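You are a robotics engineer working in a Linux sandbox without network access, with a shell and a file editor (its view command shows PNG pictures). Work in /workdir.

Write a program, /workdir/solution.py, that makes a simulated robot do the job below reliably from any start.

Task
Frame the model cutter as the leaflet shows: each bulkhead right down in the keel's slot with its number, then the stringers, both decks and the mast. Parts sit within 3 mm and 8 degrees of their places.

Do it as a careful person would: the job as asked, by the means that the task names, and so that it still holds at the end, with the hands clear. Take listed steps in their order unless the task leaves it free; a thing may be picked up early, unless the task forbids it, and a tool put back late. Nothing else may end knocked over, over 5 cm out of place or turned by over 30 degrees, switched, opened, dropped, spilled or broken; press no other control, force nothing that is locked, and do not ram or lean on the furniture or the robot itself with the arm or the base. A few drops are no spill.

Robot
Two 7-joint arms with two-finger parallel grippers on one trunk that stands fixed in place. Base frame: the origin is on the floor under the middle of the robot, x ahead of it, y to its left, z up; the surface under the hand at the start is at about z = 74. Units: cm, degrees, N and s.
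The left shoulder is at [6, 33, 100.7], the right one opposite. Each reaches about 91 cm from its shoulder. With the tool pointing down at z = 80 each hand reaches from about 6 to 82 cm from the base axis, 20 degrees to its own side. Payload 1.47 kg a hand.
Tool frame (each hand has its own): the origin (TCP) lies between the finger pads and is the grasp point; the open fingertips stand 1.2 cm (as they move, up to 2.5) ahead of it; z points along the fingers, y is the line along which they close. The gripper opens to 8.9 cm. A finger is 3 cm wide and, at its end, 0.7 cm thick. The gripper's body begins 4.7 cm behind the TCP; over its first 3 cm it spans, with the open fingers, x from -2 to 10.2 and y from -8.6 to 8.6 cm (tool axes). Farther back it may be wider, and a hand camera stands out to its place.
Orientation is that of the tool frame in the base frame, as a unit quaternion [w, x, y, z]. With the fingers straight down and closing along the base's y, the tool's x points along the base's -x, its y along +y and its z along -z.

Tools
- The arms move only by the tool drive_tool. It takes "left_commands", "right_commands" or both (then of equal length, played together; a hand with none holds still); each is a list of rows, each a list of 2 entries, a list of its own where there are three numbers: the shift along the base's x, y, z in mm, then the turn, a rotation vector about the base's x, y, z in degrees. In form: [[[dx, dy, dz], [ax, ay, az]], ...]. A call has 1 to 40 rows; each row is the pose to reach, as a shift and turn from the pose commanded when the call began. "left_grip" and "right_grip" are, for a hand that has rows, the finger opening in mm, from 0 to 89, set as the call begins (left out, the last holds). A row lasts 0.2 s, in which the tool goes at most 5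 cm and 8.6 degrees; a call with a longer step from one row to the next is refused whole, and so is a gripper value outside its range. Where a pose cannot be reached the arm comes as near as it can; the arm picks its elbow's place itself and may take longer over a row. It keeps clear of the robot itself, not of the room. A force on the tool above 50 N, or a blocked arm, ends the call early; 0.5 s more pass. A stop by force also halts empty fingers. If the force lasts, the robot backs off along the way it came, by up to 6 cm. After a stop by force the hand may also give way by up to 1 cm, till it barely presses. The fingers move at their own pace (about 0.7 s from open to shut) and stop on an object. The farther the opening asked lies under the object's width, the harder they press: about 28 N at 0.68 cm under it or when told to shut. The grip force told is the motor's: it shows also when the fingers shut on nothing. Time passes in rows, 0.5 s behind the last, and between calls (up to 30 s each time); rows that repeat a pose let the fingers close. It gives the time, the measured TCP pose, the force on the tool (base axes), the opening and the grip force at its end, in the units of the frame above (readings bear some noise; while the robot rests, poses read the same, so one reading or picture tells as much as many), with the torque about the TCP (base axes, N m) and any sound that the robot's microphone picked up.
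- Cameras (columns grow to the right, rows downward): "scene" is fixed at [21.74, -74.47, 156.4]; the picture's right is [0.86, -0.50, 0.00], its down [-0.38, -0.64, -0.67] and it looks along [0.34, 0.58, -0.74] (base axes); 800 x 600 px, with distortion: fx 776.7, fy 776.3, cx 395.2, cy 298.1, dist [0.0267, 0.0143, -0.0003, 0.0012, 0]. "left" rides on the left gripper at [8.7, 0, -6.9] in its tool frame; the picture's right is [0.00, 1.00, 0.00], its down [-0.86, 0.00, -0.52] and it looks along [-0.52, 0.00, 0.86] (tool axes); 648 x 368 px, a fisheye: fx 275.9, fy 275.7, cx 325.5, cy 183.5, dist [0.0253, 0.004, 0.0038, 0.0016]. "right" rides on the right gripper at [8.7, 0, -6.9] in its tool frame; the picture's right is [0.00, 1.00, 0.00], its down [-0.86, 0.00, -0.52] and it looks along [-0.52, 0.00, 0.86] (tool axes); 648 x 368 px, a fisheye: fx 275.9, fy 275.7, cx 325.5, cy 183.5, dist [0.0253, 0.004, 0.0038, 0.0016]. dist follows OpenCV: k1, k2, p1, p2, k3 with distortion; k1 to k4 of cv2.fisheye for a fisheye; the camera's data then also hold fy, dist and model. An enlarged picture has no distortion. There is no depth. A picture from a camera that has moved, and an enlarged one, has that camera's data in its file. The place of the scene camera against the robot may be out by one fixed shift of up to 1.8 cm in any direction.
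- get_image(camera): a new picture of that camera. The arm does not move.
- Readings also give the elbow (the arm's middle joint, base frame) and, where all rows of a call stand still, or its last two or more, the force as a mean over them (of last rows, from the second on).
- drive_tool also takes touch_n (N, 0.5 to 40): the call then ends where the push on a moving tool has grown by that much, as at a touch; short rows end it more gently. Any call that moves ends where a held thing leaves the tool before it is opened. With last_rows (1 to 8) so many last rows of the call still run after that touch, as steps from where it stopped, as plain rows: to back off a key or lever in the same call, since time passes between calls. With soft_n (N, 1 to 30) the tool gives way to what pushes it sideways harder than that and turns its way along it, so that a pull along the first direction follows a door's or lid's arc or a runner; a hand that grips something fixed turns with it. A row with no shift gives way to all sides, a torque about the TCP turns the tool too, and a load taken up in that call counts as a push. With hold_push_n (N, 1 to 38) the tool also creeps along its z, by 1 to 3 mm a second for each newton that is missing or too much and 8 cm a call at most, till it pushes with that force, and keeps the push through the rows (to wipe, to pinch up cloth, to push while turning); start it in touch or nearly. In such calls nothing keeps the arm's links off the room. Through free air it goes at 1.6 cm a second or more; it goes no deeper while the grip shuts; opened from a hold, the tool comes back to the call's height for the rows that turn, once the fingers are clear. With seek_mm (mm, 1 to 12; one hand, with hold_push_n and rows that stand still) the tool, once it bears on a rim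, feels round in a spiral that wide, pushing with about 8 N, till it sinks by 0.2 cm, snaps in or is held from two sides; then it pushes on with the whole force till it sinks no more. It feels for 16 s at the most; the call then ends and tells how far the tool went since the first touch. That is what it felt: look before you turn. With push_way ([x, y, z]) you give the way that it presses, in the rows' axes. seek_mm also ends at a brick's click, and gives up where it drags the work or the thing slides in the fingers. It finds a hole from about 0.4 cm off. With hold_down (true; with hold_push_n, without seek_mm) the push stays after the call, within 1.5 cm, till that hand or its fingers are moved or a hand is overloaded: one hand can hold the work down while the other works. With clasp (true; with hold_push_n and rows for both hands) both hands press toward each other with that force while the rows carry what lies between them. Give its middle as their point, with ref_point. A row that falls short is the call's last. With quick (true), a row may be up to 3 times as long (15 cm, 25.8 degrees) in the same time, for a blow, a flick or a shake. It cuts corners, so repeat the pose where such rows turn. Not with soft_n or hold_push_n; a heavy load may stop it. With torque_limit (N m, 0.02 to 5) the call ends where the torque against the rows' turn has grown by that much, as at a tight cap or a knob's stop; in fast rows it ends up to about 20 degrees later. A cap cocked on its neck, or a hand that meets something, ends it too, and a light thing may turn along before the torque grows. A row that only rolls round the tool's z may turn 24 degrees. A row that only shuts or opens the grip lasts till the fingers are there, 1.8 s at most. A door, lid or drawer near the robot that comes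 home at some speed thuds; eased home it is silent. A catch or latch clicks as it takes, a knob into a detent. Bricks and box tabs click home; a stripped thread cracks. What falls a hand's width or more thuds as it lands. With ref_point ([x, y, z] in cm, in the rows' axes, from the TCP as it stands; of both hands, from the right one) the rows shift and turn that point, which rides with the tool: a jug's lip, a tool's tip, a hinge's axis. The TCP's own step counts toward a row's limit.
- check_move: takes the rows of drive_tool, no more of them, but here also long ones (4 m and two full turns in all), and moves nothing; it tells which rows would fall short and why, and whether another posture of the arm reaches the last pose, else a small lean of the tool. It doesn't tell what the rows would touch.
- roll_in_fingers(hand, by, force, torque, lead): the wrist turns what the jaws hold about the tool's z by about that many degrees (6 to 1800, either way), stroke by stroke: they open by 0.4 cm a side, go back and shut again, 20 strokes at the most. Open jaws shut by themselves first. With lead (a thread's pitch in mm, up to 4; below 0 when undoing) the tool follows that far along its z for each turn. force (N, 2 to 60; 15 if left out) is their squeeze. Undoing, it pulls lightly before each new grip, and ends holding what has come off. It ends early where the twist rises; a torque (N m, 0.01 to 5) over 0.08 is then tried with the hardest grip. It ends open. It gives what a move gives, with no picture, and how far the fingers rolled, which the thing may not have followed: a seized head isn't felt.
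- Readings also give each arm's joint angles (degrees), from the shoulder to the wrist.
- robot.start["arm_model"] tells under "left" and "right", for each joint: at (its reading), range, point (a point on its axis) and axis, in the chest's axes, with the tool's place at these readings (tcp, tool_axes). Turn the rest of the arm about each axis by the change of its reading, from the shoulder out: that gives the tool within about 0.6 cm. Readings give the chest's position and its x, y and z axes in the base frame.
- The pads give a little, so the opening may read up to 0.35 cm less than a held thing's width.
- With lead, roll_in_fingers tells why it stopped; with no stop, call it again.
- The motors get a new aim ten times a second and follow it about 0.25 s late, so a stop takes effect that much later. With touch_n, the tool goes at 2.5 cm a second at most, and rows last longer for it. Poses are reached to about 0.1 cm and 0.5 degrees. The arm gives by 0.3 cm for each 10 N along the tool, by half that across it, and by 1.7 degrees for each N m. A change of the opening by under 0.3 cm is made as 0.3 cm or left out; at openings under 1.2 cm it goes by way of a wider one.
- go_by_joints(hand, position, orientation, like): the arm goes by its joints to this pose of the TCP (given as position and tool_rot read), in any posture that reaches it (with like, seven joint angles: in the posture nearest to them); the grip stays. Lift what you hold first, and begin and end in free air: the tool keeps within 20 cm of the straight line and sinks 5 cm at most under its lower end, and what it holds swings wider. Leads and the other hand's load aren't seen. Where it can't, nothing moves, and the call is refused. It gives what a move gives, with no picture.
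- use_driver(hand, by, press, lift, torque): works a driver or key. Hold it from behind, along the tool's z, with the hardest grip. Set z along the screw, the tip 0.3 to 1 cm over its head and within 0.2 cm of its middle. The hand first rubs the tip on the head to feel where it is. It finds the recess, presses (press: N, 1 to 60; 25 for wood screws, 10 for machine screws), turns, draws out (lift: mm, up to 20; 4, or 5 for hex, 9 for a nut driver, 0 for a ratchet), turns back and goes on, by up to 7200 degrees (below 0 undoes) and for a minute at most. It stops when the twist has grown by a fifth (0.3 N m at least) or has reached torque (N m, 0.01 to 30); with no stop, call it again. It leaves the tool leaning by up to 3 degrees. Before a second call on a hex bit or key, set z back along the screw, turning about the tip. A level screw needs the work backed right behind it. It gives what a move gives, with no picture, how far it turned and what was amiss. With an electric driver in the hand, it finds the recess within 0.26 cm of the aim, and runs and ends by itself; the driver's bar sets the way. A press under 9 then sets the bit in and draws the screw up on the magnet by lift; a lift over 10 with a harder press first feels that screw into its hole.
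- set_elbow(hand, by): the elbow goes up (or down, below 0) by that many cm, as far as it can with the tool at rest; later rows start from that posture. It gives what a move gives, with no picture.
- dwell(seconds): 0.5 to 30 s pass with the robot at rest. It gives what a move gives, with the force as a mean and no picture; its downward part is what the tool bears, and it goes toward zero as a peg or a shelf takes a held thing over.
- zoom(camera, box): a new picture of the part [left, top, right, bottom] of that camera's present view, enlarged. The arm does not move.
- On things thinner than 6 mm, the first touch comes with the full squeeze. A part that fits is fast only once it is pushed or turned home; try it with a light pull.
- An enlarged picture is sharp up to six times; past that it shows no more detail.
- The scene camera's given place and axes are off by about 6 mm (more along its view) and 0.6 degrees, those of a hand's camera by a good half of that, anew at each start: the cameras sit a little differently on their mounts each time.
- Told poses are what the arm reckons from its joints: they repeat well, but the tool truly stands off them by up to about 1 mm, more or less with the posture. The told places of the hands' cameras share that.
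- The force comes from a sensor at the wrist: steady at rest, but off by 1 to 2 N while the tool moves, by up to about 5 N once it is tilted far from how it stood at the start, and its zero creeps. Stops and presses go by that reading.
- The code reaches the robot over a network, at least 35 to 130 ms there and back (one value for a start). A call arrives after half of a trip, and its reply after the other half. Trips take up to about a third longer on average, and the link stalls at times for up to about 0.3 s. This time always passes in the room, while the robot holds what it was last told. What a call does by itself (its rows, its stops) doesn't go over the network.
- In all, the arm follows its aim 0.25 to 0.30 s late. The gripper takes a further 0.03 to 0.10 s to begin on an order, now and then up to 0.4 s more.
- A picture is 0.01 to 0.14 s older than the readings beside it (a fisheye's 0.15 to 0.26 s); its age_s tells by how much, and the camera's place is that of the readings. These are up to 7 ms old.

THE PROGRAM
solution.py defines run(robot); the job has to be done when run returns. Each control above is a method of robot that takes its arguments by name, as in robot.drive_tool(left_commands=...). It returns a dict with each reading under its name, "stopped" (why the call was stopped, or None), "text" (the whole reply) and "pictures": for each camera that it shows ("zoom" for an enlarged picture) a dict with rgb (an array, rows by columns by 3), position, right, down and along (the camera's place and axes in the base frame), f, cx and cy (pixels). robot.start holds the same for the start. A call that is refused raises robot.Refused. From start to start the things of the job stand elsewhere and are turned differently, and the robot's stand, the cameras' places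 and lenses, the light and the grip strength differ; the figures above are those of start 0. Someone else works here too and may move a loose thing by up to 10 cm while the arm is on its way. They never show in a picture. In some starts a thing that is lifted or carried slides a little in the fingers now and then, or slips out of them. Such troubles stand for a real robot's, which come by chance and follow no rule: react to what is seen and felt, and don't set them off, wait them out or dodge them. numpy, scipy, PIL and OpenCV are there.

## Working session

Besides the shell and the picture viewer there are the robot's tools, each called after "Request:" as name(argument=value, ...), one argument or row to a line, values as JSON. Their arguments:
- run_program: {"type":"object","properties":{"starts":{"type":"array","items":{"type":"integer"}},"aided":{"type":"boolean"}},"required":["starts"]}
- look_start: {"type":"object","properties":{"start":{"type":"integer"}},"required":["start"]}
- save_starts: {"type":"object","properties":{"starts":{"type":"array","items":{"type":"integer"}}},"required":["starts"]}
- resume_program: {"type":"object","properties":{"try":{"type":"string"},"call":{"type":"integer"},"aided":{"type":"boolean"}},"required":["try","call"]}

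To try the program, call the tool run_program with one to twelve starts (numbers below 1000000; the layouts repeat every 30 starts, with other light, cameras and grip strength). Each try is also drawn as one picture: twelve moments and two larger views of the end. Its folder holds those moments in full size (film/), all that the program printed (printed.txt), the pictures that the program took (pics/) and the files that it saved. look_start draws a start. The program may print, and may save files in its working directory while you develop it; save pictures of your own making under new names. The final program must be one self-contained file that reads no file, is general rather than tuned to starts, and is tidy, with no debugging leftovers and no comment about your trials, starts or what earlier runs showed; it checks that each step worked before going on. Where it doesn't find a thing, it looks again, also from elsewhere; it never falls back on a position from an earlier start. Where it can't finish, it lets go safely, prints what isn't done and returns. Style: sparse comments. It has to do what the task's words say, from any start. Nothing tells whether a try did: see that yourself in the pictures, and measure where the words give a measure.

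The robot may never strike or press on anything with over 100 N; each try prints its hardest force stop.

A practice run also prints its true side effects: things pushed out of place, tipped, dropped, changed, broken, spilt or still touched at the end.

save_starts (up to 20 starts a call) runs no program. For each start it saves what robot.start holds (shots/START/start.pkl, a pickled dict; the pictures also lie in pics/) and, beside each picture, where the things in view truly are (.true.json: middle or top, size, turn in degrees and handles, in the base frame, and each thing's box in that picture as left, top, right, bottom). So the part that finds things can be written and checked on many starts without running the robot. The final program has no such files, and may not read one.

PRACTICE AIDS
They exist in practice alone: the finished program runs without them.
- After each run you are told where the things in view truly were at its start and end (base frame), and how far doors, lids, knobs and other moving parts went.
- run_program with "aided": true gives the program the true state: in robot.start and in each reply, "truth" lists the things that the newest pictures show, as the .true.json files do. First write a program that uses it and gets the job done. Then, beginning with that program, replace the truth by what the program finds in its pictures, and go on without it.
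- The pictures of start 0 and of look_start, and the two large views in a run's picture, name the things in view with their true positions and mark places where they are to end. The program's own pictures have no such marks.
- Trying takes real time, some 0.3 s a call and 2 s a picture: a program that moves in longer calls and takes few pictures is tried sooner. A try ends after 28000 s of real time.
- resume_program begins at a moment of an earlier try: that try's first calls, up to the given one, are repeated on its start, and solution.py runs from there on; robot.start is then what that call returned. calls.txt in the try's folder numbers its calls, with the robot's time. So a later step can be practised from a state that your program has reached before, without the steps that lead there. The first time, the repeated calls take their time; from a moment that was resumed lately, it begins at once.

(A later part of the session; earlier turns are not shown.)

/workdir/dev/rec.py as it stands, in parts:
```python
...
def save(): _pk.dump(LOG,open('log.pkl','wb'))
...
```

Request:
run_program(
  starts=[110,111,113,114,115,116,117,118,119,120,121,122],
)

```text
start 110: the program ran to its end; ended at 1537 s after 728 calls; force stops 0; side effects: none; picture: runs/039_start110/film.png
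truly, at the start (base frame, cm): cutter keel middle [58.5, -14.3, 78.6], turned -91.0 degrees; number one bulkhead middle [32.8, -10.3, 77.6], turned -100.0 degrees; number two bulkhead middle [42.3, -12.0, 78.1], turned -100.0 degrees; number three bulkhead middle [39.7, 0.5, 78.0], turned -100.0 degrees; number four bulkhead middle [35.4, -22.7, 78.0], turned -100.0 degrees; number five bulkhead middle [40.1, -23.6, 78.0], turned -100.0 degrees; number six bulkhead middle [35.0, 1.3, 78.0], turned -100.0 degrees; number seven bulkhead middle [44.4, -0.4, 77.9], turned -100.0 degrees; number eight bulkhead middle [30.7, -21.9, 78.1], turned -100.0 degrees; number nine bulkhead middle [37.6, -11.1, 77.5], turned -100.0 degrees; stringer middle [64.9, 19.2, 74.7], turned -9.0 degrees; stringer middle [52.3, -46.3, 74.7], turned -19.0 degrees; pointed fore deck middle [40.1, 14.4, 74.9], turned 44.0 degrees; blunt aft deck middle [35.7, -42.9, 74.9], turned -86.0 degrees; wooden mast middle [38.8, -30.7, 82.3], turned 80.0 degrees; mast middle [44.4, 24.8, 80.5], turned -90.0 degrees
truly, at the end (base frame, cm): cutter keel middle [58.5, -14.3, 78.6], turned -91.0 degrees; number one bulkhead middle [58.9, 1.7, 80.4], turned 179.0 degrees; number two bulkhead middle [58.8, -2.3, 80.4], turned 179.0 degrees; number three bulkhead middle [58.7, -6.3, 80.0], turned 179.0 degrees; number four bulkhead middle [58.6, -10.3, 80.0], turned -1.0 degrees; number five bulkhead middle [58.5, -14.3, 80.0], turned -1.0 degrees; number six bulkhead middle [58.5, -18.3, 80.0], turned 179.0 degrees; number seven bulkhead middle [58.4, -22.3, 80.0], turned 179.0 degrees; number eight bulkhead middle [58.3, -26.3, 80.5], turned 179.0 degrees; number nine bulkhead middle [58.2, -30.3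, 80.5], turned -1.0 degrees; stringer middle [55.8, -14.3, 83.2], turned -91.0 degrees; stringer middle [61.3, -14.3, 83.2], turned -91.0 degrees; pointed fore deck middle [58.9, 0.6, 84.1], turned -91.0 degrees; blunt aft deck middle [58.3, -28.9, 84.1], turned -91.0 degrees; wooden mast middle [58.6, -12.2, 88.5], turned -166.0 degrees; funnel middle [36.3, 47.7, 76.7], turned 90.0 degrees
the right arm did not get to its goal
the right arm did not get to its goal
the bulkhead 5 was not lifted: stopped in row 10 (right hand): the held thing left the tool; the commanded pose is now the measured one
the cutter is framed

start 111: the program ran to its end; ended at 958 s after 465 calls; force stops 0; side effects: none; picture: runs/039_start111/film.png
truly, at the start (base frame, cm): cutter keel middle [50.0, -16.0, 78.6], turned -91.0 degrees; number one bulkhead middle [26.3, -16.0, 77.6], turned -84.0 degrees; number two bulkhead middle [35.9, -14.9, 78.1], turned -84.0 degrees; number three bulkhead middle [29.8, -3.7, 78.0], turned -84.0 degrees; number four bulkhead middle [32.4, -27.2, 78.0], turned -84.0 degrees; number five bulkhead middle [37.2, -26.7, 78.0], turned -84.0 degrees; number six bulkhead middle [25.0, -4.3, 78.0], turned -84.0 degrees; number seven bulkhead middle [34.6, -3.2, 77.9], turned -84.0 degrees; number eight bulkhead middle [27.7, -27.7, 78.1], turned -84.0 degrees; number nine bulkhead middle [31.1, -15.5, 77.5], turned -84.0 degrees; stringer middle [45.9, 14.0, 74.7], turned -39.0 degrees; stringer middle [47.0, -44.7, 74.7], turned 30.0 degrees; pointed fore deck middle [28.6, 15.4, 74.9], turned 123.0 degrees; blunt aft deck middle [28.1, -44.6, 74.9], turned -113.0 degrees; wooden mast middle [38.0, -33.8, 82.3], turned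 96.0 degrees; mast middle [44.2, 24.8, 80.5], turned -90.0 degrees
truly, at the end (base frame, cm): cutter keel middle [50.0, -16.0, 78.6], turned -91.0 degrees; number one bulkhead middle [50.2, 0.0, 80.4], turned 179.0 degrees; number two bulkhead middle [50.1, -4.0, 80.4], turned 179.0 degrees; number three bulkhead middle [50.1, -8.0, 80.0], turned 179.0 degrees; number four bulkhead middle [50.0, -11.9, 80.0], turned -1.0 degrees; number five bulkhead middle [50.0, -16.0, 80.0], turned -1.0 degrees; number six bulkhead middle [49.9, -19.9, 80.0], turned 179.0 degrees; number seven bulkhead middle [49.9, -24.0, 80.0], turned -1.0 degrees; number eight bulkhead middle [49.8, -28.0, 80.5], turned 179.0 degrees; number nine bulkhead middle [49.8, -31.9, 80.4], turned -1.0 degrees; stringer middle [52.8, -16.0, 83.2], turned -91.0 degrees; stringer middle [47.2, -15.9, 83.2], turned -91.0 degrees; pointed fore deck middle [50.2, -1.0, 84.1], turned -91.0 degrees; blunt aft deck middle [49.9, -30.6, 84.1], turned -90.0 degrees; wooden mast middle [50.0, -13.9, 88.5], turned 179.0 degrees; funnel middle [31.3, 47.7, 76.7], turned 90.0 degrees
the second stringer was not as it had been
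the cutter is framed

start 113: the program ran to its end; ended at 961 s after 467 calls; force stops 0; side effects: none; picture: runs/039_start113/film.png
truly, at the start (base frame, cm): cutter keel middle [52.0, -13.2, 78.6], turned -91.0 degrees; number one bulkhead middle [29.0, -14.4, 77.6], turned -98.0 degrees; number two bulkhead middle [38.5, -15.7, 78.1], turned -98.0 degrees; number three bulkhead middle [35.4, -3.4, 78.0], turned -98.0 degrees; number four bulkhead middle [32.2, -26.7, 78.0], turned -98.0 degrees; number five bulkhead middle [36.9, -27.4, 78.0], turned -98.0 degrees; number six bulkhead middle [30.6, -2.7, 78.0], turned -98.0 degrees; number seven bulkhead middle [40.1, -4.0, 77.9], turned -98.0 degrees; number eight bulkhead middle [27.4, -26.1, 78.1], turned -98.0 degrees; number nine bulkhead middle [33.8, -15.1, 77.5], turned -98.0 degrees; stringer middle [45.6, 13.7, 74.7], turned 7.0 degrees; stringer middle [49.5, -43.7, 74.7], turned -165.0 degrees; pointed fore deck middle [28.7, 15.3, 74.9], turned -57.0 degrees; blunt aft deck middle [33.1, -43.0, 74.9], turned 105.0 degrees; wooden mast middle [35.9, -34.5, 82.3], turned 82.0 degrees; mast middle [44.2, 24.8, 80.5], turned -90.0 degrees
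truly, at the end (base frame, cm): cutter keel middle [52.0, -13.2, 78.6], turned -91.0 degrees; number one bulkhead middle [52.3, 2.8, 80.4], turned -1.0 degrees; number two bulkhead middle [52.2, -1.2, 80.4], turned -1.0 degrees; number three bulkhead middle [52.2, -5.2, 80.0], turned 179.0 degrees; number four bulkhead middle [52.1, -9.2, 80.0], turned -1.0 degrees; number five bulkhead middle [52.0, -13.2, 80.0], turned -1.0 degrees; number six bulkhead middle [51.9, -17.2, 80.0], turned 179.0 degrees; number seven bulkhead middle [51.8, -21.2, 80.0], turned 179.0 degrees; number eight bulkhead middle [51.8, -25.2, 80.5], turned -1.0 degrees; number nine bulkhead middle [51.7, -29.2, 80.4], turned 179.0 degrees; stringer middle [49.2, -13.2, 83.2], turned 89.0 degrees; stringer middle [54.8, -13.2, 83.2], turned 89.0 degrees; pointed fore deck middle [52.3, 1.7, 84.1], turned -91.0 degrees; blunt aft deck middle [51.7, -27.9, 84.1], turned -91.0 degrees; wooden mast middle [52.0, -11.2, 88.5], turned 159.0 degrees; funnel middle [31.3, 47.7, 76.7], turned 90.0 degrees
the cutter is framed

start 114: the program ran to its end; ended at 912 s after 453 calls; force stops 0; side effects: none; picture: runs/039_start114/film.png
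truly, at the start (base frame, cm): cutter keel middle [66.6, -12.2, 78.6], turned -90.0 degrees; number one bulkhead middle [44.7, -9.8, 77.6], turned -97.0 degrees; number two bulkhead middle [54.2, -11.0, 78.1], turned -97.0 degrees; number three bulkhead middle [50.9, 1.3, 78.0], turned -97.0 degrees; number four bulkhead middle [48.0, -22.1, 78.0], turned -97.0 degrees; number five bulkhead middle [52.7, -22.7, 78.0], turned -97.0 degrees; number six bulkhead middle [46.1, 1.9, 78.0], turned -97.0 degrees; number seven bulkhead middle [55.7, 0.7, 77.9], turned -97.0 degrees; number eight bulkhead middle [43.2, -21.5, 78.1], turned -97.0 degrees; number nine bulkhead middle [49.4, -10.4, 77.5], turned -97.0 degrees; stringer middle [74.6, 19.6, 74.7], turned -48.0 degrees; stringer middle [74.9, -39.2, 74.7], turned 16.0 degrees; pointed fore deck middle [46.8, 20.3, 74.9], turned 26.0 degrees; blunt aft deck middle [45.9, -38.7, 74.9], turned 28.0 degrees; wooden mast middle [51.8, -29.8, 82.3], turned 83.0 degrees; mast middle [54.4, 29.8, 80.5], turned -90.0 degrees
truly, at the end (base frame, cm): cutter keel middle [66.6, -12.2, 78.6], turned -90.0 degrees; number one bulkhead middle [66.5, 3.8, 80.4], turned -180.0 degrees; number two bulkhead middle [66.5, -0.2, 80.4], turned -179.0 degrees; number three bulkhead middle [66.6, -4.2, 80.0], turned -179.0 degrees; number four bulkhead middle [66.6, -8.2, 80.0], turned 1.0 degrees; number five bulkhead middle [66.6, -12.2, 80.0], turned 1.0 degrees; number six bulkhead middle [66.7, -16.2, 80.0], turned -179.0 degrees; number seven bulkhead middle [66.7, -20.2, 80.0], turned 1.0 degrees; number eight bulkhead middle [66.7, -24.2, 80.5], turned -180.0 degrees; number nine bulkhead middle [66.7, -28.2, 80.4],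 turned 0.0 degrees; stringer middle [63.9, -12.3, 83.2], turned -90.0 degrees; stringer middle [69.4, -12.3, 83.2], turned -90.0 degrees; pointed fore deck middle [66.5, 2.6, 84.1], turned -89.0 degrees; blunt aft deck middle [66.8, -26.9, 84.1], turned -90.0 degrees; wooden mast middle [66.6, -10.2, 88.5], turned -179.0 degrees; safety goggles middle [20.0, -65.0, 98.7], turned -180.0 degrees
the cutter is framed

start 115: the program ran to its end; ended at 998 s after 463 calls; force stops 0; side effects: none; picture: runs/039_start115/film.png
truly, at the start (base frame, cm): cutter keel middle [59.2, -10.8, 78.6], turned -94.0 degrees; number one bulkhead middle [35.0, -10.7, 77.6], turned -90.0 degrees; number two bulkhead middle [44.6, -10.7, 78.1], turned -90.0 degrees; number three bulkhead middle [39.8, 1.1, 78.0], turned -90.0 degrees; number four bulkhead middle [39.8, -22.5, 78.0], turned -90.0 degrees; number five bulkhead middle [44.6, -22.5, 78.0], turned -90.0 degrees; number six bulkhead middle [35.0, 1.1, 78.0], turned -90.0 degrees; number seven bulkhead middle [44.6, 1.1, 77.9], turned -90.0 degrees; number eight bulkhead middle [35.0, -22.5, 78.1], turned -90.0 degrees; number nine bulkhead middle [39.8, -10.7, 77.5], turned -90.0 degrees; stringer middle [59.0, 21.7, 74.7], turned -128.0 degrees; stringer middle [48.9, -41.6, 74.7], turned -144.0 degrees; pointed fore deck middle [41.8, 13.5, 74.9], turned 6.0 degrees; blunt aft deck middle [33.3, -38.3, 74.9], turned 105.0 degrees; wooden mast middle [44.6, -29.7, 82.3], turned 90.0 degrees; mast middle [44.4, 29.8, 80.5], turned -90.0 degrees
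truly, at the end (base frame, cm): cutter keel middle [59.2, -10.8, 78.6], turned -94.0 degrees; number one bulkhead middle [60.3, 5.2, 80.4], turned 176.0 degrees; number two bulkhead middle [60.0, 1.2, 80.4], turned 176.0 degrees; number three bulkhead middle [59.8, -2.8, 80.0], turned 176.0 degrees; number four bulkhead middle [59.5, -6.8, 80.0], turned -4.0 degrees; number five bulkhead middle [59.3, -10.8, 80.0], turned -3.0 degrees; number six bulkhead middle [59.0, -14.8, 80.0], turned 176.0 degrees; number seven bulkhead middle [58.7, -18.8, 80.0], turned 176.0 degrees; number eight bulkhead middle [58.5, -22.7, 80.5], turned -4.0 degrees; number nine bulkhead middle [58.2, -26.7, 80.4], turned -4.0 degrees; stringer middle [56.5, -10.6, 83.2], turned -94.0 degrees; stringer middle [62.0, -11.0, 83.2], turned 86.0 degrees; pointed fore deck middle [60.3, 4.0, 84.1], turned -94.0 degrees; blunt aft deck middle [58.3, -25.5, 84.1], turned -93.0 degrees; wooden mast middle [59.3, -8.7, 88.5], turned 176.0 degrees; funnel middle [36.3, 52.7, 76.7], turned 90.0 degrees
the aft deck was not as it had been
the cutter is framed

start 116: the program ran to its end; ended at 928 s after 446 calls; force stops 0; side effects: none; picture: runs/039_start116/film.png
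truly, at the start (base frame, cm): cutter keel middle [54.5, -16.5, 78.6], turned -87.0 degrees; number one bulkhead middle [32.1, -10.0, 77.6], turned -94.0 degrees; number two bulkhead middle [41.7, -10.6, 78.1], turned -94.0 degrees; number three bulkhead middle [37.6, 1.5, 78.0], turned -94.0 degrees; number four bulkhead middle [36.1, -22.1, 78.0], turned -94.0 degrees; number five bulkhead middle [40.9, -22.4, 78.0], turned -94.0 degrees; number six bulkhead middle [32.8, 1.8, 78.0], turned -94.0 degrees; number seven bulkhead middle [42.4, 1.2, 77.9], turned -94.0 degrees; number eight bulkhead middle [31.3, -21.8, 78.1], turned -94.0 degrees; number nine bulkhead middle [36.9, -10.3, 77.5], turned -94.0 degrees; stringer middle [51.3, 11.9, 74.7], turned 170.0 degrees; stringer middle [45.2, -44.7, 74.7], turned 20.0 degrees; pointed fore deck middle [31.3, 17.7, 74.9], turned -169.0 degrees; blunt aft deck middle [28.5, -40.5, 74.9], turned 123.0 degrees; wooden mast middle [40.5, -29.5, 82.3], turned 86.0 degrees; mast middle [44.2, 24.8, 80.5], turned -90.0 degrees
truly, at the end (base frame, cm): cutter keel middle [54.5, -16.5, 78.6], turned -87.0 degrees; number one bulkhead middle [53.7, -0.5, 80.4], turned -177.0 degrees; number two bulkhead middle [53.9, -4.5, 80.4], turned -177.0 degrees; number three bulkhead middle [54.1, -8.5, 80.0], turned -177.0 degrees; number four bulkhead middle [54.3, -12.5, 80.0], turned 3.0 degrees; number five bulkhead middle [54.5, -16.5, 80.0], turned 3.0 degrees; number six bulkhead middle [54.7, -20.5, 80.0], turned 3.0 degrees; number seven bulkhead middle [54.9, -24.5, 80.0], turned 3.0 degrees; number eight bulkhead middle [55.2, -28.5, 80.5], turned -177.0 degrees; number nine bulkhead middle [55.4, -32.5, 80.5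], turned 3.0 degrees; stringer middle [57.4, -16.5, 83.2], turned 93.0 degrees; stringer middle [51.8, -16.6, 83.2], turned 93.0 degrees; pointed fore deck middle [53.8, -1.6, 84.1], turned -87.0 degrees; blunt aft deck middle [55.3, -31.1, 84.1], turned -87.0 degrees; wooden mast middle [54.4, -14.5, 88.5], turned 158.0 degrees; funnel middle [31.3, 47.7, 76.7], turned 90.0 degrees
the cutter is framed

start 117: the program ran to its end; ended at 890 s after 431 calls; force stops 0; side effects: none; picture: runs/039_start117/film.png
truly, at the start (base frame, cm): cutter keel middle [56.9, -13.6, 78.6], turned -96.0 degrees; number one bulkhead middle [32.9, -9.3, 77.6], turned -90.0 degrees; number two bulkhead middle [42.5, -9.2, 78.1], turned -90.0 degrees; number three bulkhead middle [37.6, 2.6, 78.0], turned -90.0 degrees; number four bulkhead middle [37.8, -21.0, 78.0], turned -90.0 degrees; number five bulkhead middle [42.6, -21.0, 78.0], turned -90.0 degrees; number six bulkhead middle [32.8, 2.5, 78.0], turned -90.0 degrees; number seven bulkhead middle [42.4, 2.6, 77.9], turned -90.0 degrees; number eight bulkhead middle [33.0, -21.1, 78.1], turned -90.0 degrees; number nine bulkhead middle [37.7, -9.2, 77.5], turned -90.0 degrees; stringer middle [56.8, 22.1, 74.7], turned -87.0 degrees; stringer middle [53.7, -41.6, 74.7], turned 25.0 degrees; pointed fore deck middle [30.3, 17.1, 74.9], turned 7.0 degrees; blunt aft deck middle [38.3, -38.0, 74.9], turned -157.0 degrees; wooden mast middle [42.6, -28.2, 82.3], turned 90.0 degrees; mast middle [44.4, 29.8, 80.5], turned -90.0 degrees
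truly, at the end (base frame, cm): cutter keel middle [56.9, -13.6, 78.6], turned -96.0 degrees; number one bulkhead middle [58.7, 2.3, 80.4], turned 174.0 degrees; number two bulkhead middle [58.2, -1.7, 80.5], turned 174.0 degrees; number three bulkhead middle [57.8, -5.6, 80.0], turned 174.0 degrees; number four bulkhead middle [57.3, -9.6, 80.0], turned -6.0 degrees; number five bulkhead middle [56.9, -13.6, 80.0], turned -6.0 degrees; number six bulkhead middle [56.5, -17.6, 80.0], turned 175.0 degrees; number seven bulkhead middle [56.0, -21.6, 80.0], turned 176.0 degrees; number eight bulkhead middle [55.6, -25.5, 80.5], turned -6.0 degrees; number nine bulkhead middle [55.2, -29.5, 80.4], turned -6.0 degrees; stringer middle [54.1, -13.4, 83.2], turned -96.0 degrees; stringer middle [59.7, -14.0, 83.2], turned -96.0 degrees; pointed fore deck middle [58.6, 1.3, 84.1], turned -96.0 degrees; blunt aft deck middle [55.3, -28.2, 84.1], turned -96.0 degrees; wooden mast middle [57.1, -11.6, 88.5], turned 174.0 degrees; funnel middle [36.3, 52.7, 76.7], turned 90.0 degrees
the cutter is framed

start 118: the program ran to its end; ended at 891 s after 438 calls; force stops 0; side effects: none; picture: runs/039_start118/film.png
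truly, at the start (base frame, cm): cutter keel middle [60.4, -14.6, 78.6], turned -93.0 degrees; number one bulkhead middle [36.0, -12.5, 77.6], turned -85.0 degrees; number two bulkhead middle [45.5, -11.6, 78.1], turned -85.0 degrees; number three bulkhead middle [39.7, -0.3, 78.0], turned -85.0 degrees; number four bulkhead middle [41.8, -23.8, 78.0], turned -85.0 degrees; number five bulkhead middle [46.6, -23.3, 78.0], turned -85.0 degrees; number six bulkhead middle [34.9, -0.7, 78.0], turned -85.0 degrees; number seven bulkhead middle [44.4, 0.2, 77.9], turned -85.0 degrees; number eight bulkhead middle [37.1, -24.2, 78.1], turned -85.0 degrees; number nine bulkhead middle [40.7, -12.0, 77.5], turned -85.0 degrees; stringer middle [62.2, 18.3, 74.7], turned -158.0 degrees; stringer middle [62.6, -41.4, 74.7], turned -6.0 degrees; pointed fore deck middle [46.1, 13.5, 74.9], turned 173.0 degrees; blunt aft deck middle [38.4, -39.5, 74.9], turned -115.0 degrees; wooden mast middle [47.3, -30.5, 82.3], turned 95.0 degrees; mast middle [49.4, 29.8, 80.5], turned -90.0 degrees
truly, at the end (base frame, cm): cutter keel middle [60.4, -14.6, 78.6], turned -93.0 degrees; number one bulkhead middle [61.1, 1.3, 80.4], turned 177.0 degrees; number two bulkhead middle [61.0, -2.7, 80.4], turned 177.0 degrees; number three bulkhead middle [60.8, -6.7, 80.0], turned 177.0 degrees; number four bulkhead middle [60.6, -10.7, 80.0], turned -3.0 degrees; number five bulkhead middle [60.4, -14.6, 80.0], turned -2.0 degrees; number six bulkhead middle [60.2, -18.6, 80.0], turned 178.0 degrees; number seven bulkhead middle [60.0, -22.6, 80.0], turned 177.0 degrees; number eight bulkhead middle [59.8, -26.6, 80.5], turned 177.0 degrees; number nine bulkhead middle [59.6, -30.6,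 80.4], turned -3.0 degrees; stringer middle [57.6, -14.5, 83.2], turned 87.0 degrees; stringer middle [63.2, -14.8, 83.2], turned -93.0 degrees; pointed fore deck middle [61.1, 0.2, 84.1], turned -92.0 degrees; blunt aft deck middle [59.8, -29.3, 84.1], turned -93.0 degrees; wooden mast middle [60.5, -12.7, 88.5], turned -180.0 degrees; safety goggles middle [15.0, -65.0, 98.7], turned -180.0 degrees
the cutter is framed

start 119: the program ran to its end; ended at 856 s after 427 calls; force stops 0; side effects: none; picture: runs/039_start119/film.png
truly, at the start (base frame, cm): cutter keel middle [57.6, -9.0, 78.6], turned -90.0 degrees; number one bulkhead middle [36.3, -13.6, 77.6], turned -89.0 degrees; number two bulkhead middle [45.9, -13.4, 78.1], turned -89.0 degrees; number three bulkhead middle [40.8, -1.7, 78.0], turned -89.0 degrees; number four bulkhead middle [41.4, -25.3, 78.0], turned -89.0 degrees; number five bulkhead middle [46.2, -25.2, 78.0], turned -89.0 degrees; number six bulkhead middle [36.0, -1.8, 78.0], turned -89.0 degrees; number seven bulkhead middle [45.6, -1.6, 77.9], turned -89.0 degrees; number eight bulkhead middle [36.6, -25.4, 78.1], turned -89.0 degrees; number nine bulkhead middle [41.1, -13.5, 77.5], turned -89.0 degrees; stringer middle [46.0, 20.3, 74.7], turned 174.0 degrees; stringer middle [59.6, -41.8, 74.7], turned 22.0 degrees; pointed fore deck middle [36.8, 9.9, 74.9], turned 2.0 degrees; blunt aft deck middle [33.2, -39.4, 74.9], turned 92.0 degrees; wooden mast middle [46.3, -32.4, 82.3], turned 91.0 degrees; mast middle [44.4, 29.8, 80.5], turned -90.0 degrees
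truly, at the end (base frame, cm): cutter keel middle [57.6, -9.0, 78.6], turned -90.0 degrees; number one bulkhead middle [57.5, 7.0, 80.4], turned 0.0 degrees; number two bulkhead middle [57.6, 3.0, 80.4], turned 1.0 degrees; number three bulkhead middle [57.6, -1.0, 80.0], turned -179.0 degrees; number four bulkhead middle [57.6, -5.0, 80.0], turned 1.0 degrees; number five bulkhead middle [57.6, -9.0, 80.0], turned 1.0 degrees; number six bulkhead middle [57.7, -13.0, 80.0], turned -179.0 degrees; number seven bulkhead middle [57.7, -17.0, 80.0], turned -179.0 degrees; number eight bulkhead middle [57.8, -21.0, 80.5], turned -180.0 degrees; number nine bulkhead middle [57.8, -25.0, 80.4], turned -180.0 degrees; stringer middle [54.9, -9.0, 83.2], turned -89.0 degrees; stringer middle [60.5, -8.9, 83.2], turned 90.0 degrees; pointed fore deck middle [57.5, 5.9, 84.1], turned -89.0 degrees; blunt aft deck middle [57.8, -23.7, 84.1], turned -89.0 degrees; wooden mast middle [57.6, -7.0, 88.5], turned -180.0 degrees; funnel middle [36.3, 52.7, 76.7], turned 90.0 degrees
the cutter is framed

start 120: the program ran to its end; ended at 873 s after 420 calls; force stops 0; side effects: none; picture: runs/039_start120/film.png
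truly, at the start (base frame, cm): cutter keel middle [56.5, -9.3, 78.6], turned -95.0 degrees; number one bulkhead middle [32.6, -10.3, 77.6], turned -97.0 degrees; number two bulkhead middle [42.1, -11.4, 78.1], turned -97.0 degrees; number three bulkhead middle [38.7, 0.9, 78.0], turned -97.0 degrees; number four bulkhead middle [36.0, -22.5, 78.0], turned -97.0 degrees; number five bulkhead middle [40.8, -23.1, 78.0], turned -97.0 degrees; number six bulkhead middle [34.0, 1.5, 78.0], turned -97.0 degrees; number seven bulkhead middle [43.5, 0.3, 77.9], turned -97.0 degrees; number eight bulkhead middle [31.2, -22.0, 78.1], turned -97.0 degrees; number nine bulkhead middle [37.4, -10.8, 77.5], turned -97.0 degrees; stringer middle [49.3, 19.6, 74.7], turned -17.0 degrees; stringer middle [73.3, -37.1, 74.7], turned -24.0 degrees; pointed fore deck middle [33.3, 14.0, 74.9], turned -19.0 degrees; blunt aft deck middle [42.2, -39.5, 74.9], turned -123.0 degrees; wooden mast middle [39.9, -30.2, 82.3], turned 83.0 degrees; mast middle [44.4, 29.8, 80.5], turned -90.0 degrees
truly, at the end (base frame, cm): cutter keel middle [56.5, -9.3, 78.6], turned -95.0 degrees; number one bulkhead middle [58.0, 6.7, 80.4], turned -5.0 degrees; number two bulkhead middle [57.6, 2.7, 80.4], turned -5.0 degrees; number three bulkhead middle [57.2, -1.3, 80.0], turned 174.0 degrees; number four bulkhead middle [56.9, -5.3, 80.0], turned -6.0 degrees; number five bulkhead middle [56.5, -9.3, 80.0], turned -5.0 degrees; number six bulkhead middle [56.1, -13.3, 80.0], turned 175.0 degrees; number seven bulkhead middle [55.8, -17.2, 80.0], turned 175.0 degrees; number eight bulkhead middle [55.4, -21.2, 80.5], turned -5.0 degrees; number nine bulkhead middle [55.0, -25.2, 80.4], turned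 -5.0 degrees; stringer middle [59.3, -9.5, 83.2], turned -95.0 degrees; stringer middle [53.7, -9.0, 83.2], turned 85.0 degrees; pointed fore deck middle [57.9, 5.5, 84.1], turned -95.0 degrees; blunt aft deck middle [55.2, -23.9, 84.1], turned -95.0 degrees; wooden mast middle [56.6, -7.3, 88.5], turned 175.0 degrees; funnel middle [36.3, 52.7, 76.7], turned 90.0 degrees
the cutter is framed

start 121: the program ran to its end; ended at 844 s after 416 calls; force stops 0; side effects: none; picture: runs/039_start121/film.png
truly, at the start (base frame, cm): cutter keel middle [62.5, -15.5, 78.6], turned -95.0 degrees; number one bulkhead middle [40.0, -15.7, 77.6], turned -90.0 degrees; number two bulkhead middle [49.6, -15.7, 78.1], turned -90.0 degrees; number three bulkhead middle [44.8, -3.9, 78.0], turned -90.0 degrees; number four bulkhead middle [44.8, -27.5, 78.0], turned -90.0 degrees; number five bulkhead middle [49.6, -27.5, 78.0], turned -90.0 degrees; number six bulkhead middle [40.0, -3.9, 78.0], turned -90.0 degrees; number seven bulkhead middle [49.6, -3.9, 77.9], turned -90.0 degrees; number eight bulkhead middle [40.0, -27.5, 78.1], turned -90.0 degrees; number nine bulkhead middle [44.8, -15.7, 77.5], turned -90.0 degrees; stringer middle [70.4, 17.5, 74.7], turned 175.0 degrees; stringer middle [64.4, -46.2, 74.7], turned -16.0 degrees; pointed fore deck middle [38.6, 10.2, 74.9], turned 36.0 degrees; blunt aft deck middle [39.4, -42.8, 74.9], turned -6.0 degrees; wooden mast middle [49.6, -34.7, 82.3], turned 90.0 degrees; mast middle [49.4, 24.8, 80.5], turned -90.0 degrees
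truly, at the end (base frame, cm): cutter keel middle [62.5, -15.5, 78.6], turned -95.0 degrees; number one bulkhead middle [64.0, 0.4, 80.4], turned -5.0 degrees; number two bulkhead middle [63.7, -3.6, 80.4], turned -5.0 degrees; number three bulkhead middle [63.3, -7.6, 80.0], turned 175.0 degrees; number four bulkhead middle [62.9, -11.5, 80.0], turned -5.0 degrees; number five bulkhead middle [62.6, -15.5, 80.0], turned -5.0 degrees; number six bulkhead middle [62.2, -19.5, 80.0], turned 175.0 degrees; number seven bulkhead middle [61.8, -23.5, 80.0], turned 175.0 degrees; number eight bulkhead middle [61.5, -27.5, 80.5], turned 175.0 degrees; number nine bulkhead middle [61.1, -31.5, 80.4], turned 175.0 degrees; stringer middle [59.8, -15.3, 83.2], turned 85.0 degrees; stringer middle [65.4, -15.8, 83.2], turned -95.0 degrees; pointed fore deck middle [64.0, -0.7, 84.1], turned -96.0 degrees; blunt aft deck middle [61.3, -30.2, 84.1], turned -95.0 degrees; wooden mast middle [62.7, -13.5, 88.5], turned 174.0 degrees; funnel middle [41.3, 47.7, 76.7], turned 90.0 degrees
the cutter is framed

start 122: the program ran to its end; ended at 883 s after 443 calls; force stops 0; side effects: none; picture: runs/039_start122/film.png
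truly, at the start (base frame, cm): cutter keel middle [53.2, -13.7, 78.6], turned -91.0 degrees; number one bulkhead middle [27.5, -13.4, 77.6], turned -102.0 degrees; number two bulkhead middle [36.9, -15.3, 78.1], turned -102.0 degrees; number three bulkhead middle [34.6, -2.8, 78.0], turned -102.0 degrees; number four bulkhead middle [29.8, -25.9, 78.0], turned -102.0 degrees; number five bulkhead middle [34.5, -26.9, 78.0], turned -102.0 degrees; number six bulkhead middle [29.9, -1.8, 78.0], turned -102.0 degrees; number seven bulkhead middle [39.3, -3.8, 77.9], turned -102.0 degrees; number eight bulkhead middle [25.1, -24.9, 78.1], turned -102.0 degrees; number nine bulkhead middle [32.2, -14.4, 77.5], turned -102.0 degrees; stringer middle [58.4, 17.7, 74.7], turned -40.0 degrees; stringer middle [46.6, -42.7, 74.7], turned 19.0 degrees; pointed fore deck middle [30.6, 16.2, 74.9], turned -61.0 degrees; blunt aft deck middle [28.4, -44.2, 74.9], turned 122.0 degrees; wooden mast middle [33.0, -33.9, 82.3], turned 78.0 degrees; mast middle [44.2, 24.8, 80.5], turned -90.0 degrees
truly, at the end (base frame, cm): cutter keel middle [53.2, -13.7, 78.6], turned -91.0 degrees; number one bulkhead middle [53.6, 2.2, 80.4], turned -2.0 degrees; number two bulkhead middle [53.5, -1.7, 80.4], turned -1.0 degrees; number three bulkhead middle [53.3, -5.7, 80.0], turned 179.0 degrees; number four bulkhead middle [53.2, -9.8, 80.0], turned 0.0 degrees; number five bulkhead middle [53.1, -13.8, 80.0], turned -1.0 degrees; number six bulkhead middle [53.0, -17.7, 80.0], turned 179.0 degrees; number seven bulkhead middle [53.0, -21.7, 80.0], turned 179.0 degrees; number eight bulkhead middle [52.9, -25.7, 80.5], turned -1.0 degrees; number nine bulkhead middle [52.8, -29.7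, 80.4], turned 178.0 degrees; stringer middle [50.4, -13.7, 83.2], turned 89.0 degrees; stringer middle [55.9, -13.8, 83.2], turned -91.0 degrees; pointed fore deck middle [53.5, 1.1, 84.1], turned -91.0 degrees; blunt aft deck middle [52.8, -28.4, 84.1], turned -92.0 degrees; wooden mast middle [53.2, -11.8, 88.5], turned 178.0 degrees; funnel middle [31.3, 47.7, 76.7], turned 90.0 degrees
the cutter is framed
```

```bash
cd /workdir && ls runs/039_start110 && cat runs/039_start110/printed.txt | cut -c1-200 && grep -n -i "left the tool\|thud\|stopped" runs/039_start110/calls.txt | cut -c1-220 | head -20; head -5 runs/039_start110/calls.txt | cut -c1-200; for d in runs/039_*; do echo $d $(grep -c -i "left the tool" $d/calls.txt) $(grep -c -i "thud" $d/calls.txt); done; cmp solution.py old/final12.py && echo same
```

```text
calls.txt
film
film.png
pics
printed.txt
solution.py
the right arm did not get to its goal
the right arm did not get to its goal
the bulkhead 5 was not lifted: stopped in row 10 (right hand): the held thing left the tool; the commanded pose is now the measured one
the cutter is framed
1 7.3 s go_by_joints
2 8.5 s drive_tool
3 13.0 s go_by_joints
4 14.2 s drive_tool
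5 14.2 s get_image
runs/039_start110 0 0
runs/039_start111 0 0
runs/039_start113 0 0
runs/039_start114 0 0
runs/039_start115 0 0
runs/039_start116 0 0
runs/039_start117 0 0
runs/039_start118 0 0
runs/039_start119 0 0
runs/039_start120 0 0
runs/039_start121 0 0
runs/039_start122 0 0
same
```

View /workdir/runs/039_start110/film.png

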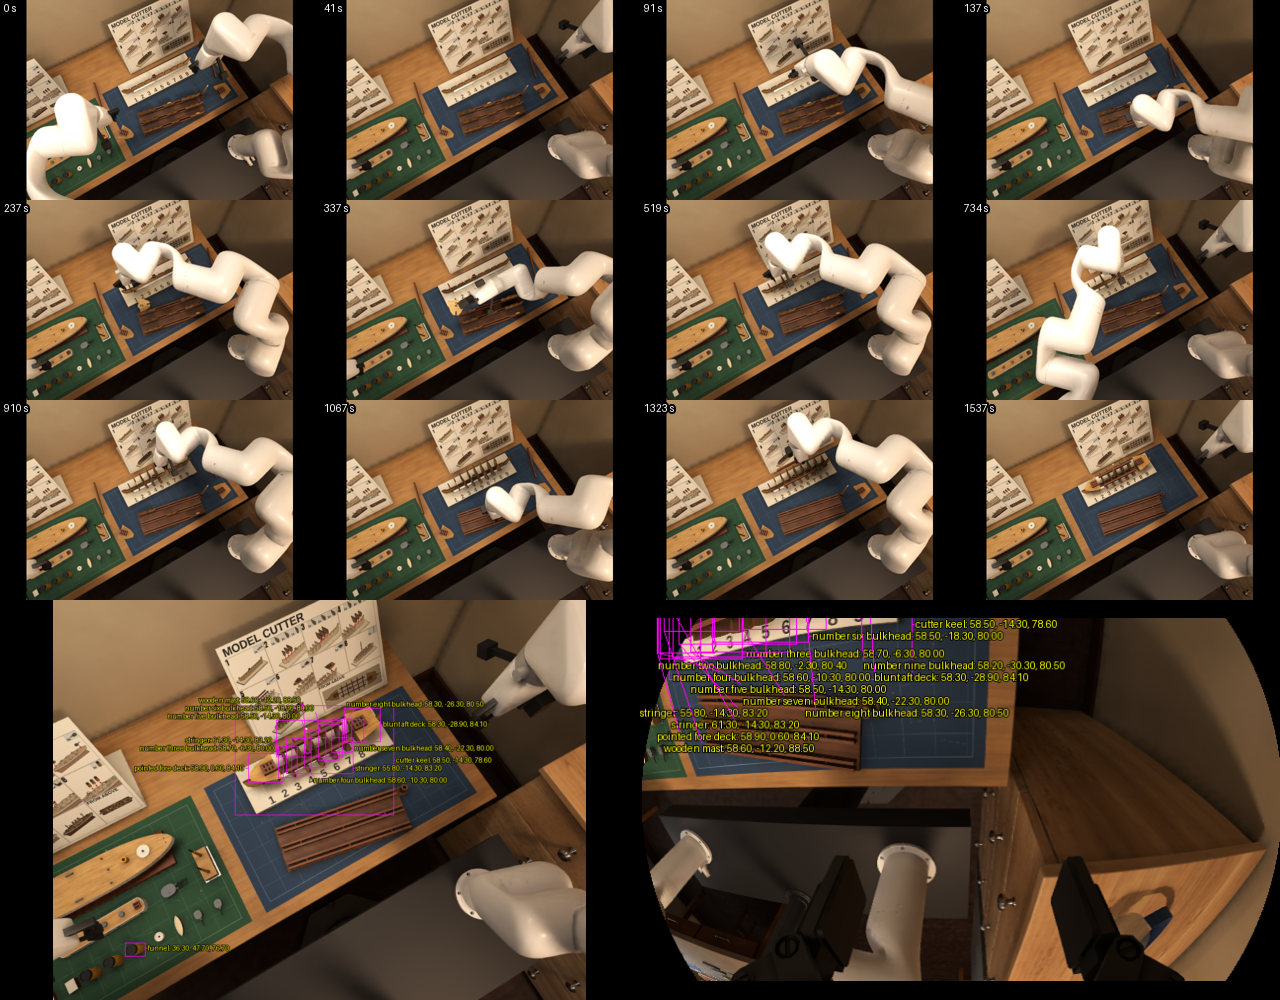

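```bash
cd /workdir && cat > dev/meas39.py <<'E'
import numpy as np
# keel, 9 bulkheads, 2 stringers, fore, aft, mast: x y z yaw
D={
110:"58.5 -14.3 78.6 -91;58.9 1.7 80.4 179;58.8 -2.3 80.4 179;58.7 -6.3 80 179;58.6 -10.3 80 -1;58.5 -14.3 80 -1;58.5 -18.3 80 179;58.4 -22.3 80 179;58.3 -26.3 80.5 179;58.2 -30.3 80.5 -1;55.8 -14.3 83.2 -91;61.3 -14.3 83.2 -91;58.9 .6 84.1 -91;58.3 -28.9 84.1 -91;58.6 -12.2 88.5 0",
111:"50 -16 78.6 -91;50.2 0 80.4 179;50.1 -4 80.4 179;50.1 -8 80 179;50 -11.9 80 -1;50 -16 80 -1;49.9 -19.9 80 179;49.9 -24 80 -1;49.8 -28 80.5 179;49.8 -31.9 80.4 -1;52.8 -16 83.2 -91;47.2 -15.9 83.2 -91;50.2 -1 84.1 -91;49.9 -30.6 84.1 -90;50 -13.9 88.5 0",
113:"52 -13.2 78.6 -91;52.3 2.8 80.4 -1;52.2 -1.2 80.4 -1;52.2 -5.2 80 179;52.1 -9.2 80 -1;52 -13.2 80 -1;51.9 -17.2 80 179;51.8 -21.2 80 179;51.8 -25.2 80.5 -1;51.7 -29.2 80.4 179;49.2 -13.2 83.2 89;54.8 -13.2 83.2 89;52.3 1.7 84.1 -91;51.7 -27.9 84.1 -91;52 -11.2 88.5 0",
114:"66.6 -12.2 78.6 -90;66.5 3.8 80.4 -180;66.5 -.2 80.4 -179;66.6 -4.2 80 -179;66.6 -8.2 80 1;66.6 -12.2 80 1;66.7 -16.2 80 -179;66.7 -20.2 80 1;66.7 -24.2 80.5 -180;66.7 -28.2 80.4 0;63.9 -12.3 83.2 -90;69.4 -12.3 83.2 -90;66.5 2.6 84.1 -89;66.8 -26.9 84.1 -90;66.6 -10.2 88.5 0",
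115:"59.2 -10.8 78.6 -94;60.3 5.2 80.4 176;60 1.2 80.4 176;59.8 -2.8 80 176;59.5 -6.8 80 -4;59.3 -10.8 80 -3;59 -14.8 80 176;58.7 -18.8 80 176;58.5 -22.7 80.5 -4;58.2 -26.7 80.4 -4;56.5 -10.6 83.2 -94;62 -11 83.2 86;60.3 4 84.1 -94;58.3 -25.5 84.1 -93;59.3 -8.7 88.5 0",
116:"54.5 -16.5 78.6 -87;53.7 -.5 80.4 -177;53.9 -4.5 80.4 -177;54.1 -8.5 80 -177;54.3 -12.5 80 3;54.5 -16.5 80 3;54.7 -20.5 80 3;54.9 -24.5 80 3;55.2 -28.5 80.5 -177;55.4 -32.5 80.5 3;57.4 -16.5 83.2 93;51.8 -16.6 83.2 93;53.8 -1.6 84.1 -87;55.3 -31.1 84.1 -87;54.4 -14.5 88.5 0",
117:"56.9 -13.6 78.6 -96;58.7 2.3 80.4 174;58.2 -1.7 80.5 174;57.8 -5.6 80 174;57.3 -9.6 80 -6;56.9 -13.6 80 -6;56.5 -17.6 80 175;56 -21.6 80 176;55.6 -25.5 80.5 -6;55.2 -29.5 80.4 -6;54.1 -13.4 83.2 -96;59.7 -14 83.2 -96;58.6 1.3 84.1 -96;55.3 -28.2 84.1 -96;57.1 -11.6 88.5 0",
118:"60.4 -14.6 78.6 -93;61.1 1.3 80.4 177;61 -2.7 80.4 177;60.8 -6.7 80 177;60.6 -10.7 80 -3;60.4 -14.6 80 -2;60.2 -18.6 80 178;60 -22.6 80 177;59.8 -26.6 80.5 177;59.6 -30.6 80.4 -3;57.6 -14.5 83.2 87;63.2 -14.8 83.2 -93;61.1 .2 84.1 -92;59.8 -29.3 84.1 -93;60.5 -12.7 88.5 0",
119:"57.6 -9 78.6 -90;57.5 7 80.4 0;57.6 3 80.4 1;57.6 -1 80 -179;57.6 -5 80 1;57.6 -9 80 1;57.7 -13 80 -179;57.7 -17 80 -179;57.8 -21 80.5 -180;57.8 -25 80.4 -180;54.9 -9 83.2 -89;60.5 -8.9 83.2 90;57.5 5.9 84.1 -89;57.8 -23.7 84.1 -89;57.6 -7 88.5 0",
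120:"56.5 -9.3 78.6 -95;58 6.7 80.4 -5;57.6 2.7 80.4 -5;57.2 -1.3 80 174;56.9 -5.3 80 -6;56.5 -9.3 80 -5;56.1 -13.3 80 175;55.8 -17.2 80 175;55.4 -21.2 80.5 -5;55 -25.2 80.4 -5;59.3 -9.5 83.2 -95;53.7 -9 83.2 85;57.9 5.5 84.1 -95;55.2 -23.9 84.1 -95;56.6 -7.3 88.5 0",
121:"62.5 -15.5 78.6 -95;64 .4 80.4 -5;63.7 -3.6 80.4 -5;63.3 -7.6 80 175;62.9 -11.5 80 -5;62.6 -15.5 80 -5;62.2 -19.5 80 175;61.8 -23.5 80 175;61.5 -27.5 80.5 175;61.1 -31.5 80.4 175;59.8 -15.3 83.2 85;65.4 -15.8 83.2 -95;64 -.7 84.1 -96;61.3 -30.2 84.1 -95;62.7 -13.5 88.5 0",
122:"53.2 -13.7 78.6 -91;53.6 2.2 80.4 -2;53.5 -1.7 80.4 -1;53.3 -5.7 80 179;53.2 -9.8 80 0;53.1 -13.8 80 -1;53 -17.7 80 179;53 -21.7 80 179;52.9 -25.7 80.5 -1;52.8 -29.7 80.4 178;50.4 -13.7 83.2 89;55.9 -13.8 83.2 -91;53.5 1.1 84.1 -91;52.8 -28.4 84.1 -92;53.2 -11.8 88.5 0"}
Z=[80.4,80.4,80,80,80,80,80,80.5,80.45]
for s,t in D.items():
    a=np.array([r.split() for r in t.split(';')],float); k=a[0]; res=[]
    for yaw in k[3]+np.arange(-.5,.51,.1):   # the keel's turn is told to a whole degree
        c=(a[1:,0]-k[0]+1j*(a[1:,1]-k[1]))*np.exp(-1j*np.radians(yaw))
        goal=np.array([4*n-20 for n in range(1,10)]+[2.8j*np.sign(c[9].imag),-2.8j*np.sign(c[9].imag),-14.9,14.7,-2])
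        res.append(np.hypot(abs(c-goal),a[1:,2]-(Z+[83.2,83.2,84.1,84.1,88.5])))
    e=min(res,key=lambda r:(r**2).sum())
    ang=np.r_[(a[1:10,3]-k[3])%180-90,(a[10:12,3]-k[3]+90)%180-90,(a[12:14,3]-k[3]+180)%360-180]
    print(s,'worst %.1f mm, %d deg'%(10*e.max(),abs(ang).max()))
E
python3 dev/meas39.py; grep -n "not as it had been" -B14 -A3 solution.py | cut -c1-150; ls runs/039_start110/film runs/039_start111/film; sed -n 1,12p dev/final.sh
```

```text
110 worst 1.4 mm, 0 deg
111 worst 1.3 mm, 1 deg
113 worst 0.5 mm, 0 deg
114 worst 1.3 mm, 1 deg
115 worst 1.3 mm, 1 deg
116 worst 1.8 mm, 0 deg
117 worst 1.1 mm, 2 deg
118 worst 1.0 mm, 1 deg
119 worst 1.3 mm, 1 deg
120 worst 0.9 mm, 1 deg
121 worst 1.5 mm, 1 deg
122 worst 1.4 mm, 1 deg
2025-        part.gripped, part.measured, part.attempts = part.offset, False, 0
2026-        return True
2027-
2028-    def pick(self, part, arm, grip):
2029-        part.haunts = part.haunts[:1] + [part.pose]
2030-        self.take_turn(arm)
2031-        try:
2032-            self.travel(arm, part.pose @ grip.tool @ shift(z=-HOVER))
2033-        except Trouble:
2034-            part.shun(grip)
2035-            raise
2036-        arm.grip(8.9)
2037-        if not (self.locate(arm, part) and self.grasp(arm, part, grip)):
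2038-            self.search(part)
2039:            raise Trouble(f"the {part.name} was not as it had been")
2040-        stopped = arm.move(shift(z=HOVER) @ arm.aim, pace=0.7, settle=0)
2041-        if stopped:
2042-            raise Trouble(f"the {part.name} was not lifted: {stopped}")
runs/039_start110/film:
00_0s.png
01_41s.png
02_91s.png
03_137s.png
04_237s.png
05_337s.png
06_519s.png
07_734s.png
08_910s.png
09_1067s.png
10_1323s.png
11_1537s.png

runs/039_start111/film:
00_0s.png
01_40s.png
02_80s.png
03_104s.png
04_150s.png
05_213s.png
06_300s.png
07_424s.png
08_590s.png
09_691s.png
10_819s.png
11_958s.png
cd /workdir && cat src/*.py | grep -v '# dev$' > ${1:-solution.py} && python3 dev/lint.py ${1:-solution.py}
```

```bash
cd /workdir && python3 - <<'E'
from PIL import Image, ImageDraw
import glob
def tile(f,box):
    im=Image.open(f).convert('RGB'); W,H=im.size
    im=im.crop((int(box[0]*W),int(box[1]*H),int(box[2]*W),int(box[3]*H))).resize((480,400),Image.LANCZOS)
    ImageDraw.Draw(im).text((4,4),f.split('/')[1][4:]+' '+f.split('/')[-1],fill='yellow'); return im
b=(.2,.12,.92,.85)
F=sorted(glob.glob('runs/039_start110/film/*'))
fs=[F[i] for i in (4,5,6,7,8,9)]
for s in (111,115):
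    G=sorted(glob.glob(f'runs/039_start{s}/film/*')); fs+=[G[1],G[8],G[9]]
M=Image.new('RGB',(1440,1600))
for i,f in enumerate(fs): M.paste(tile(f,b),(i%3*480,i//3*400))
M.save('pics/m039.png')
E
```

```text
(no output)
```

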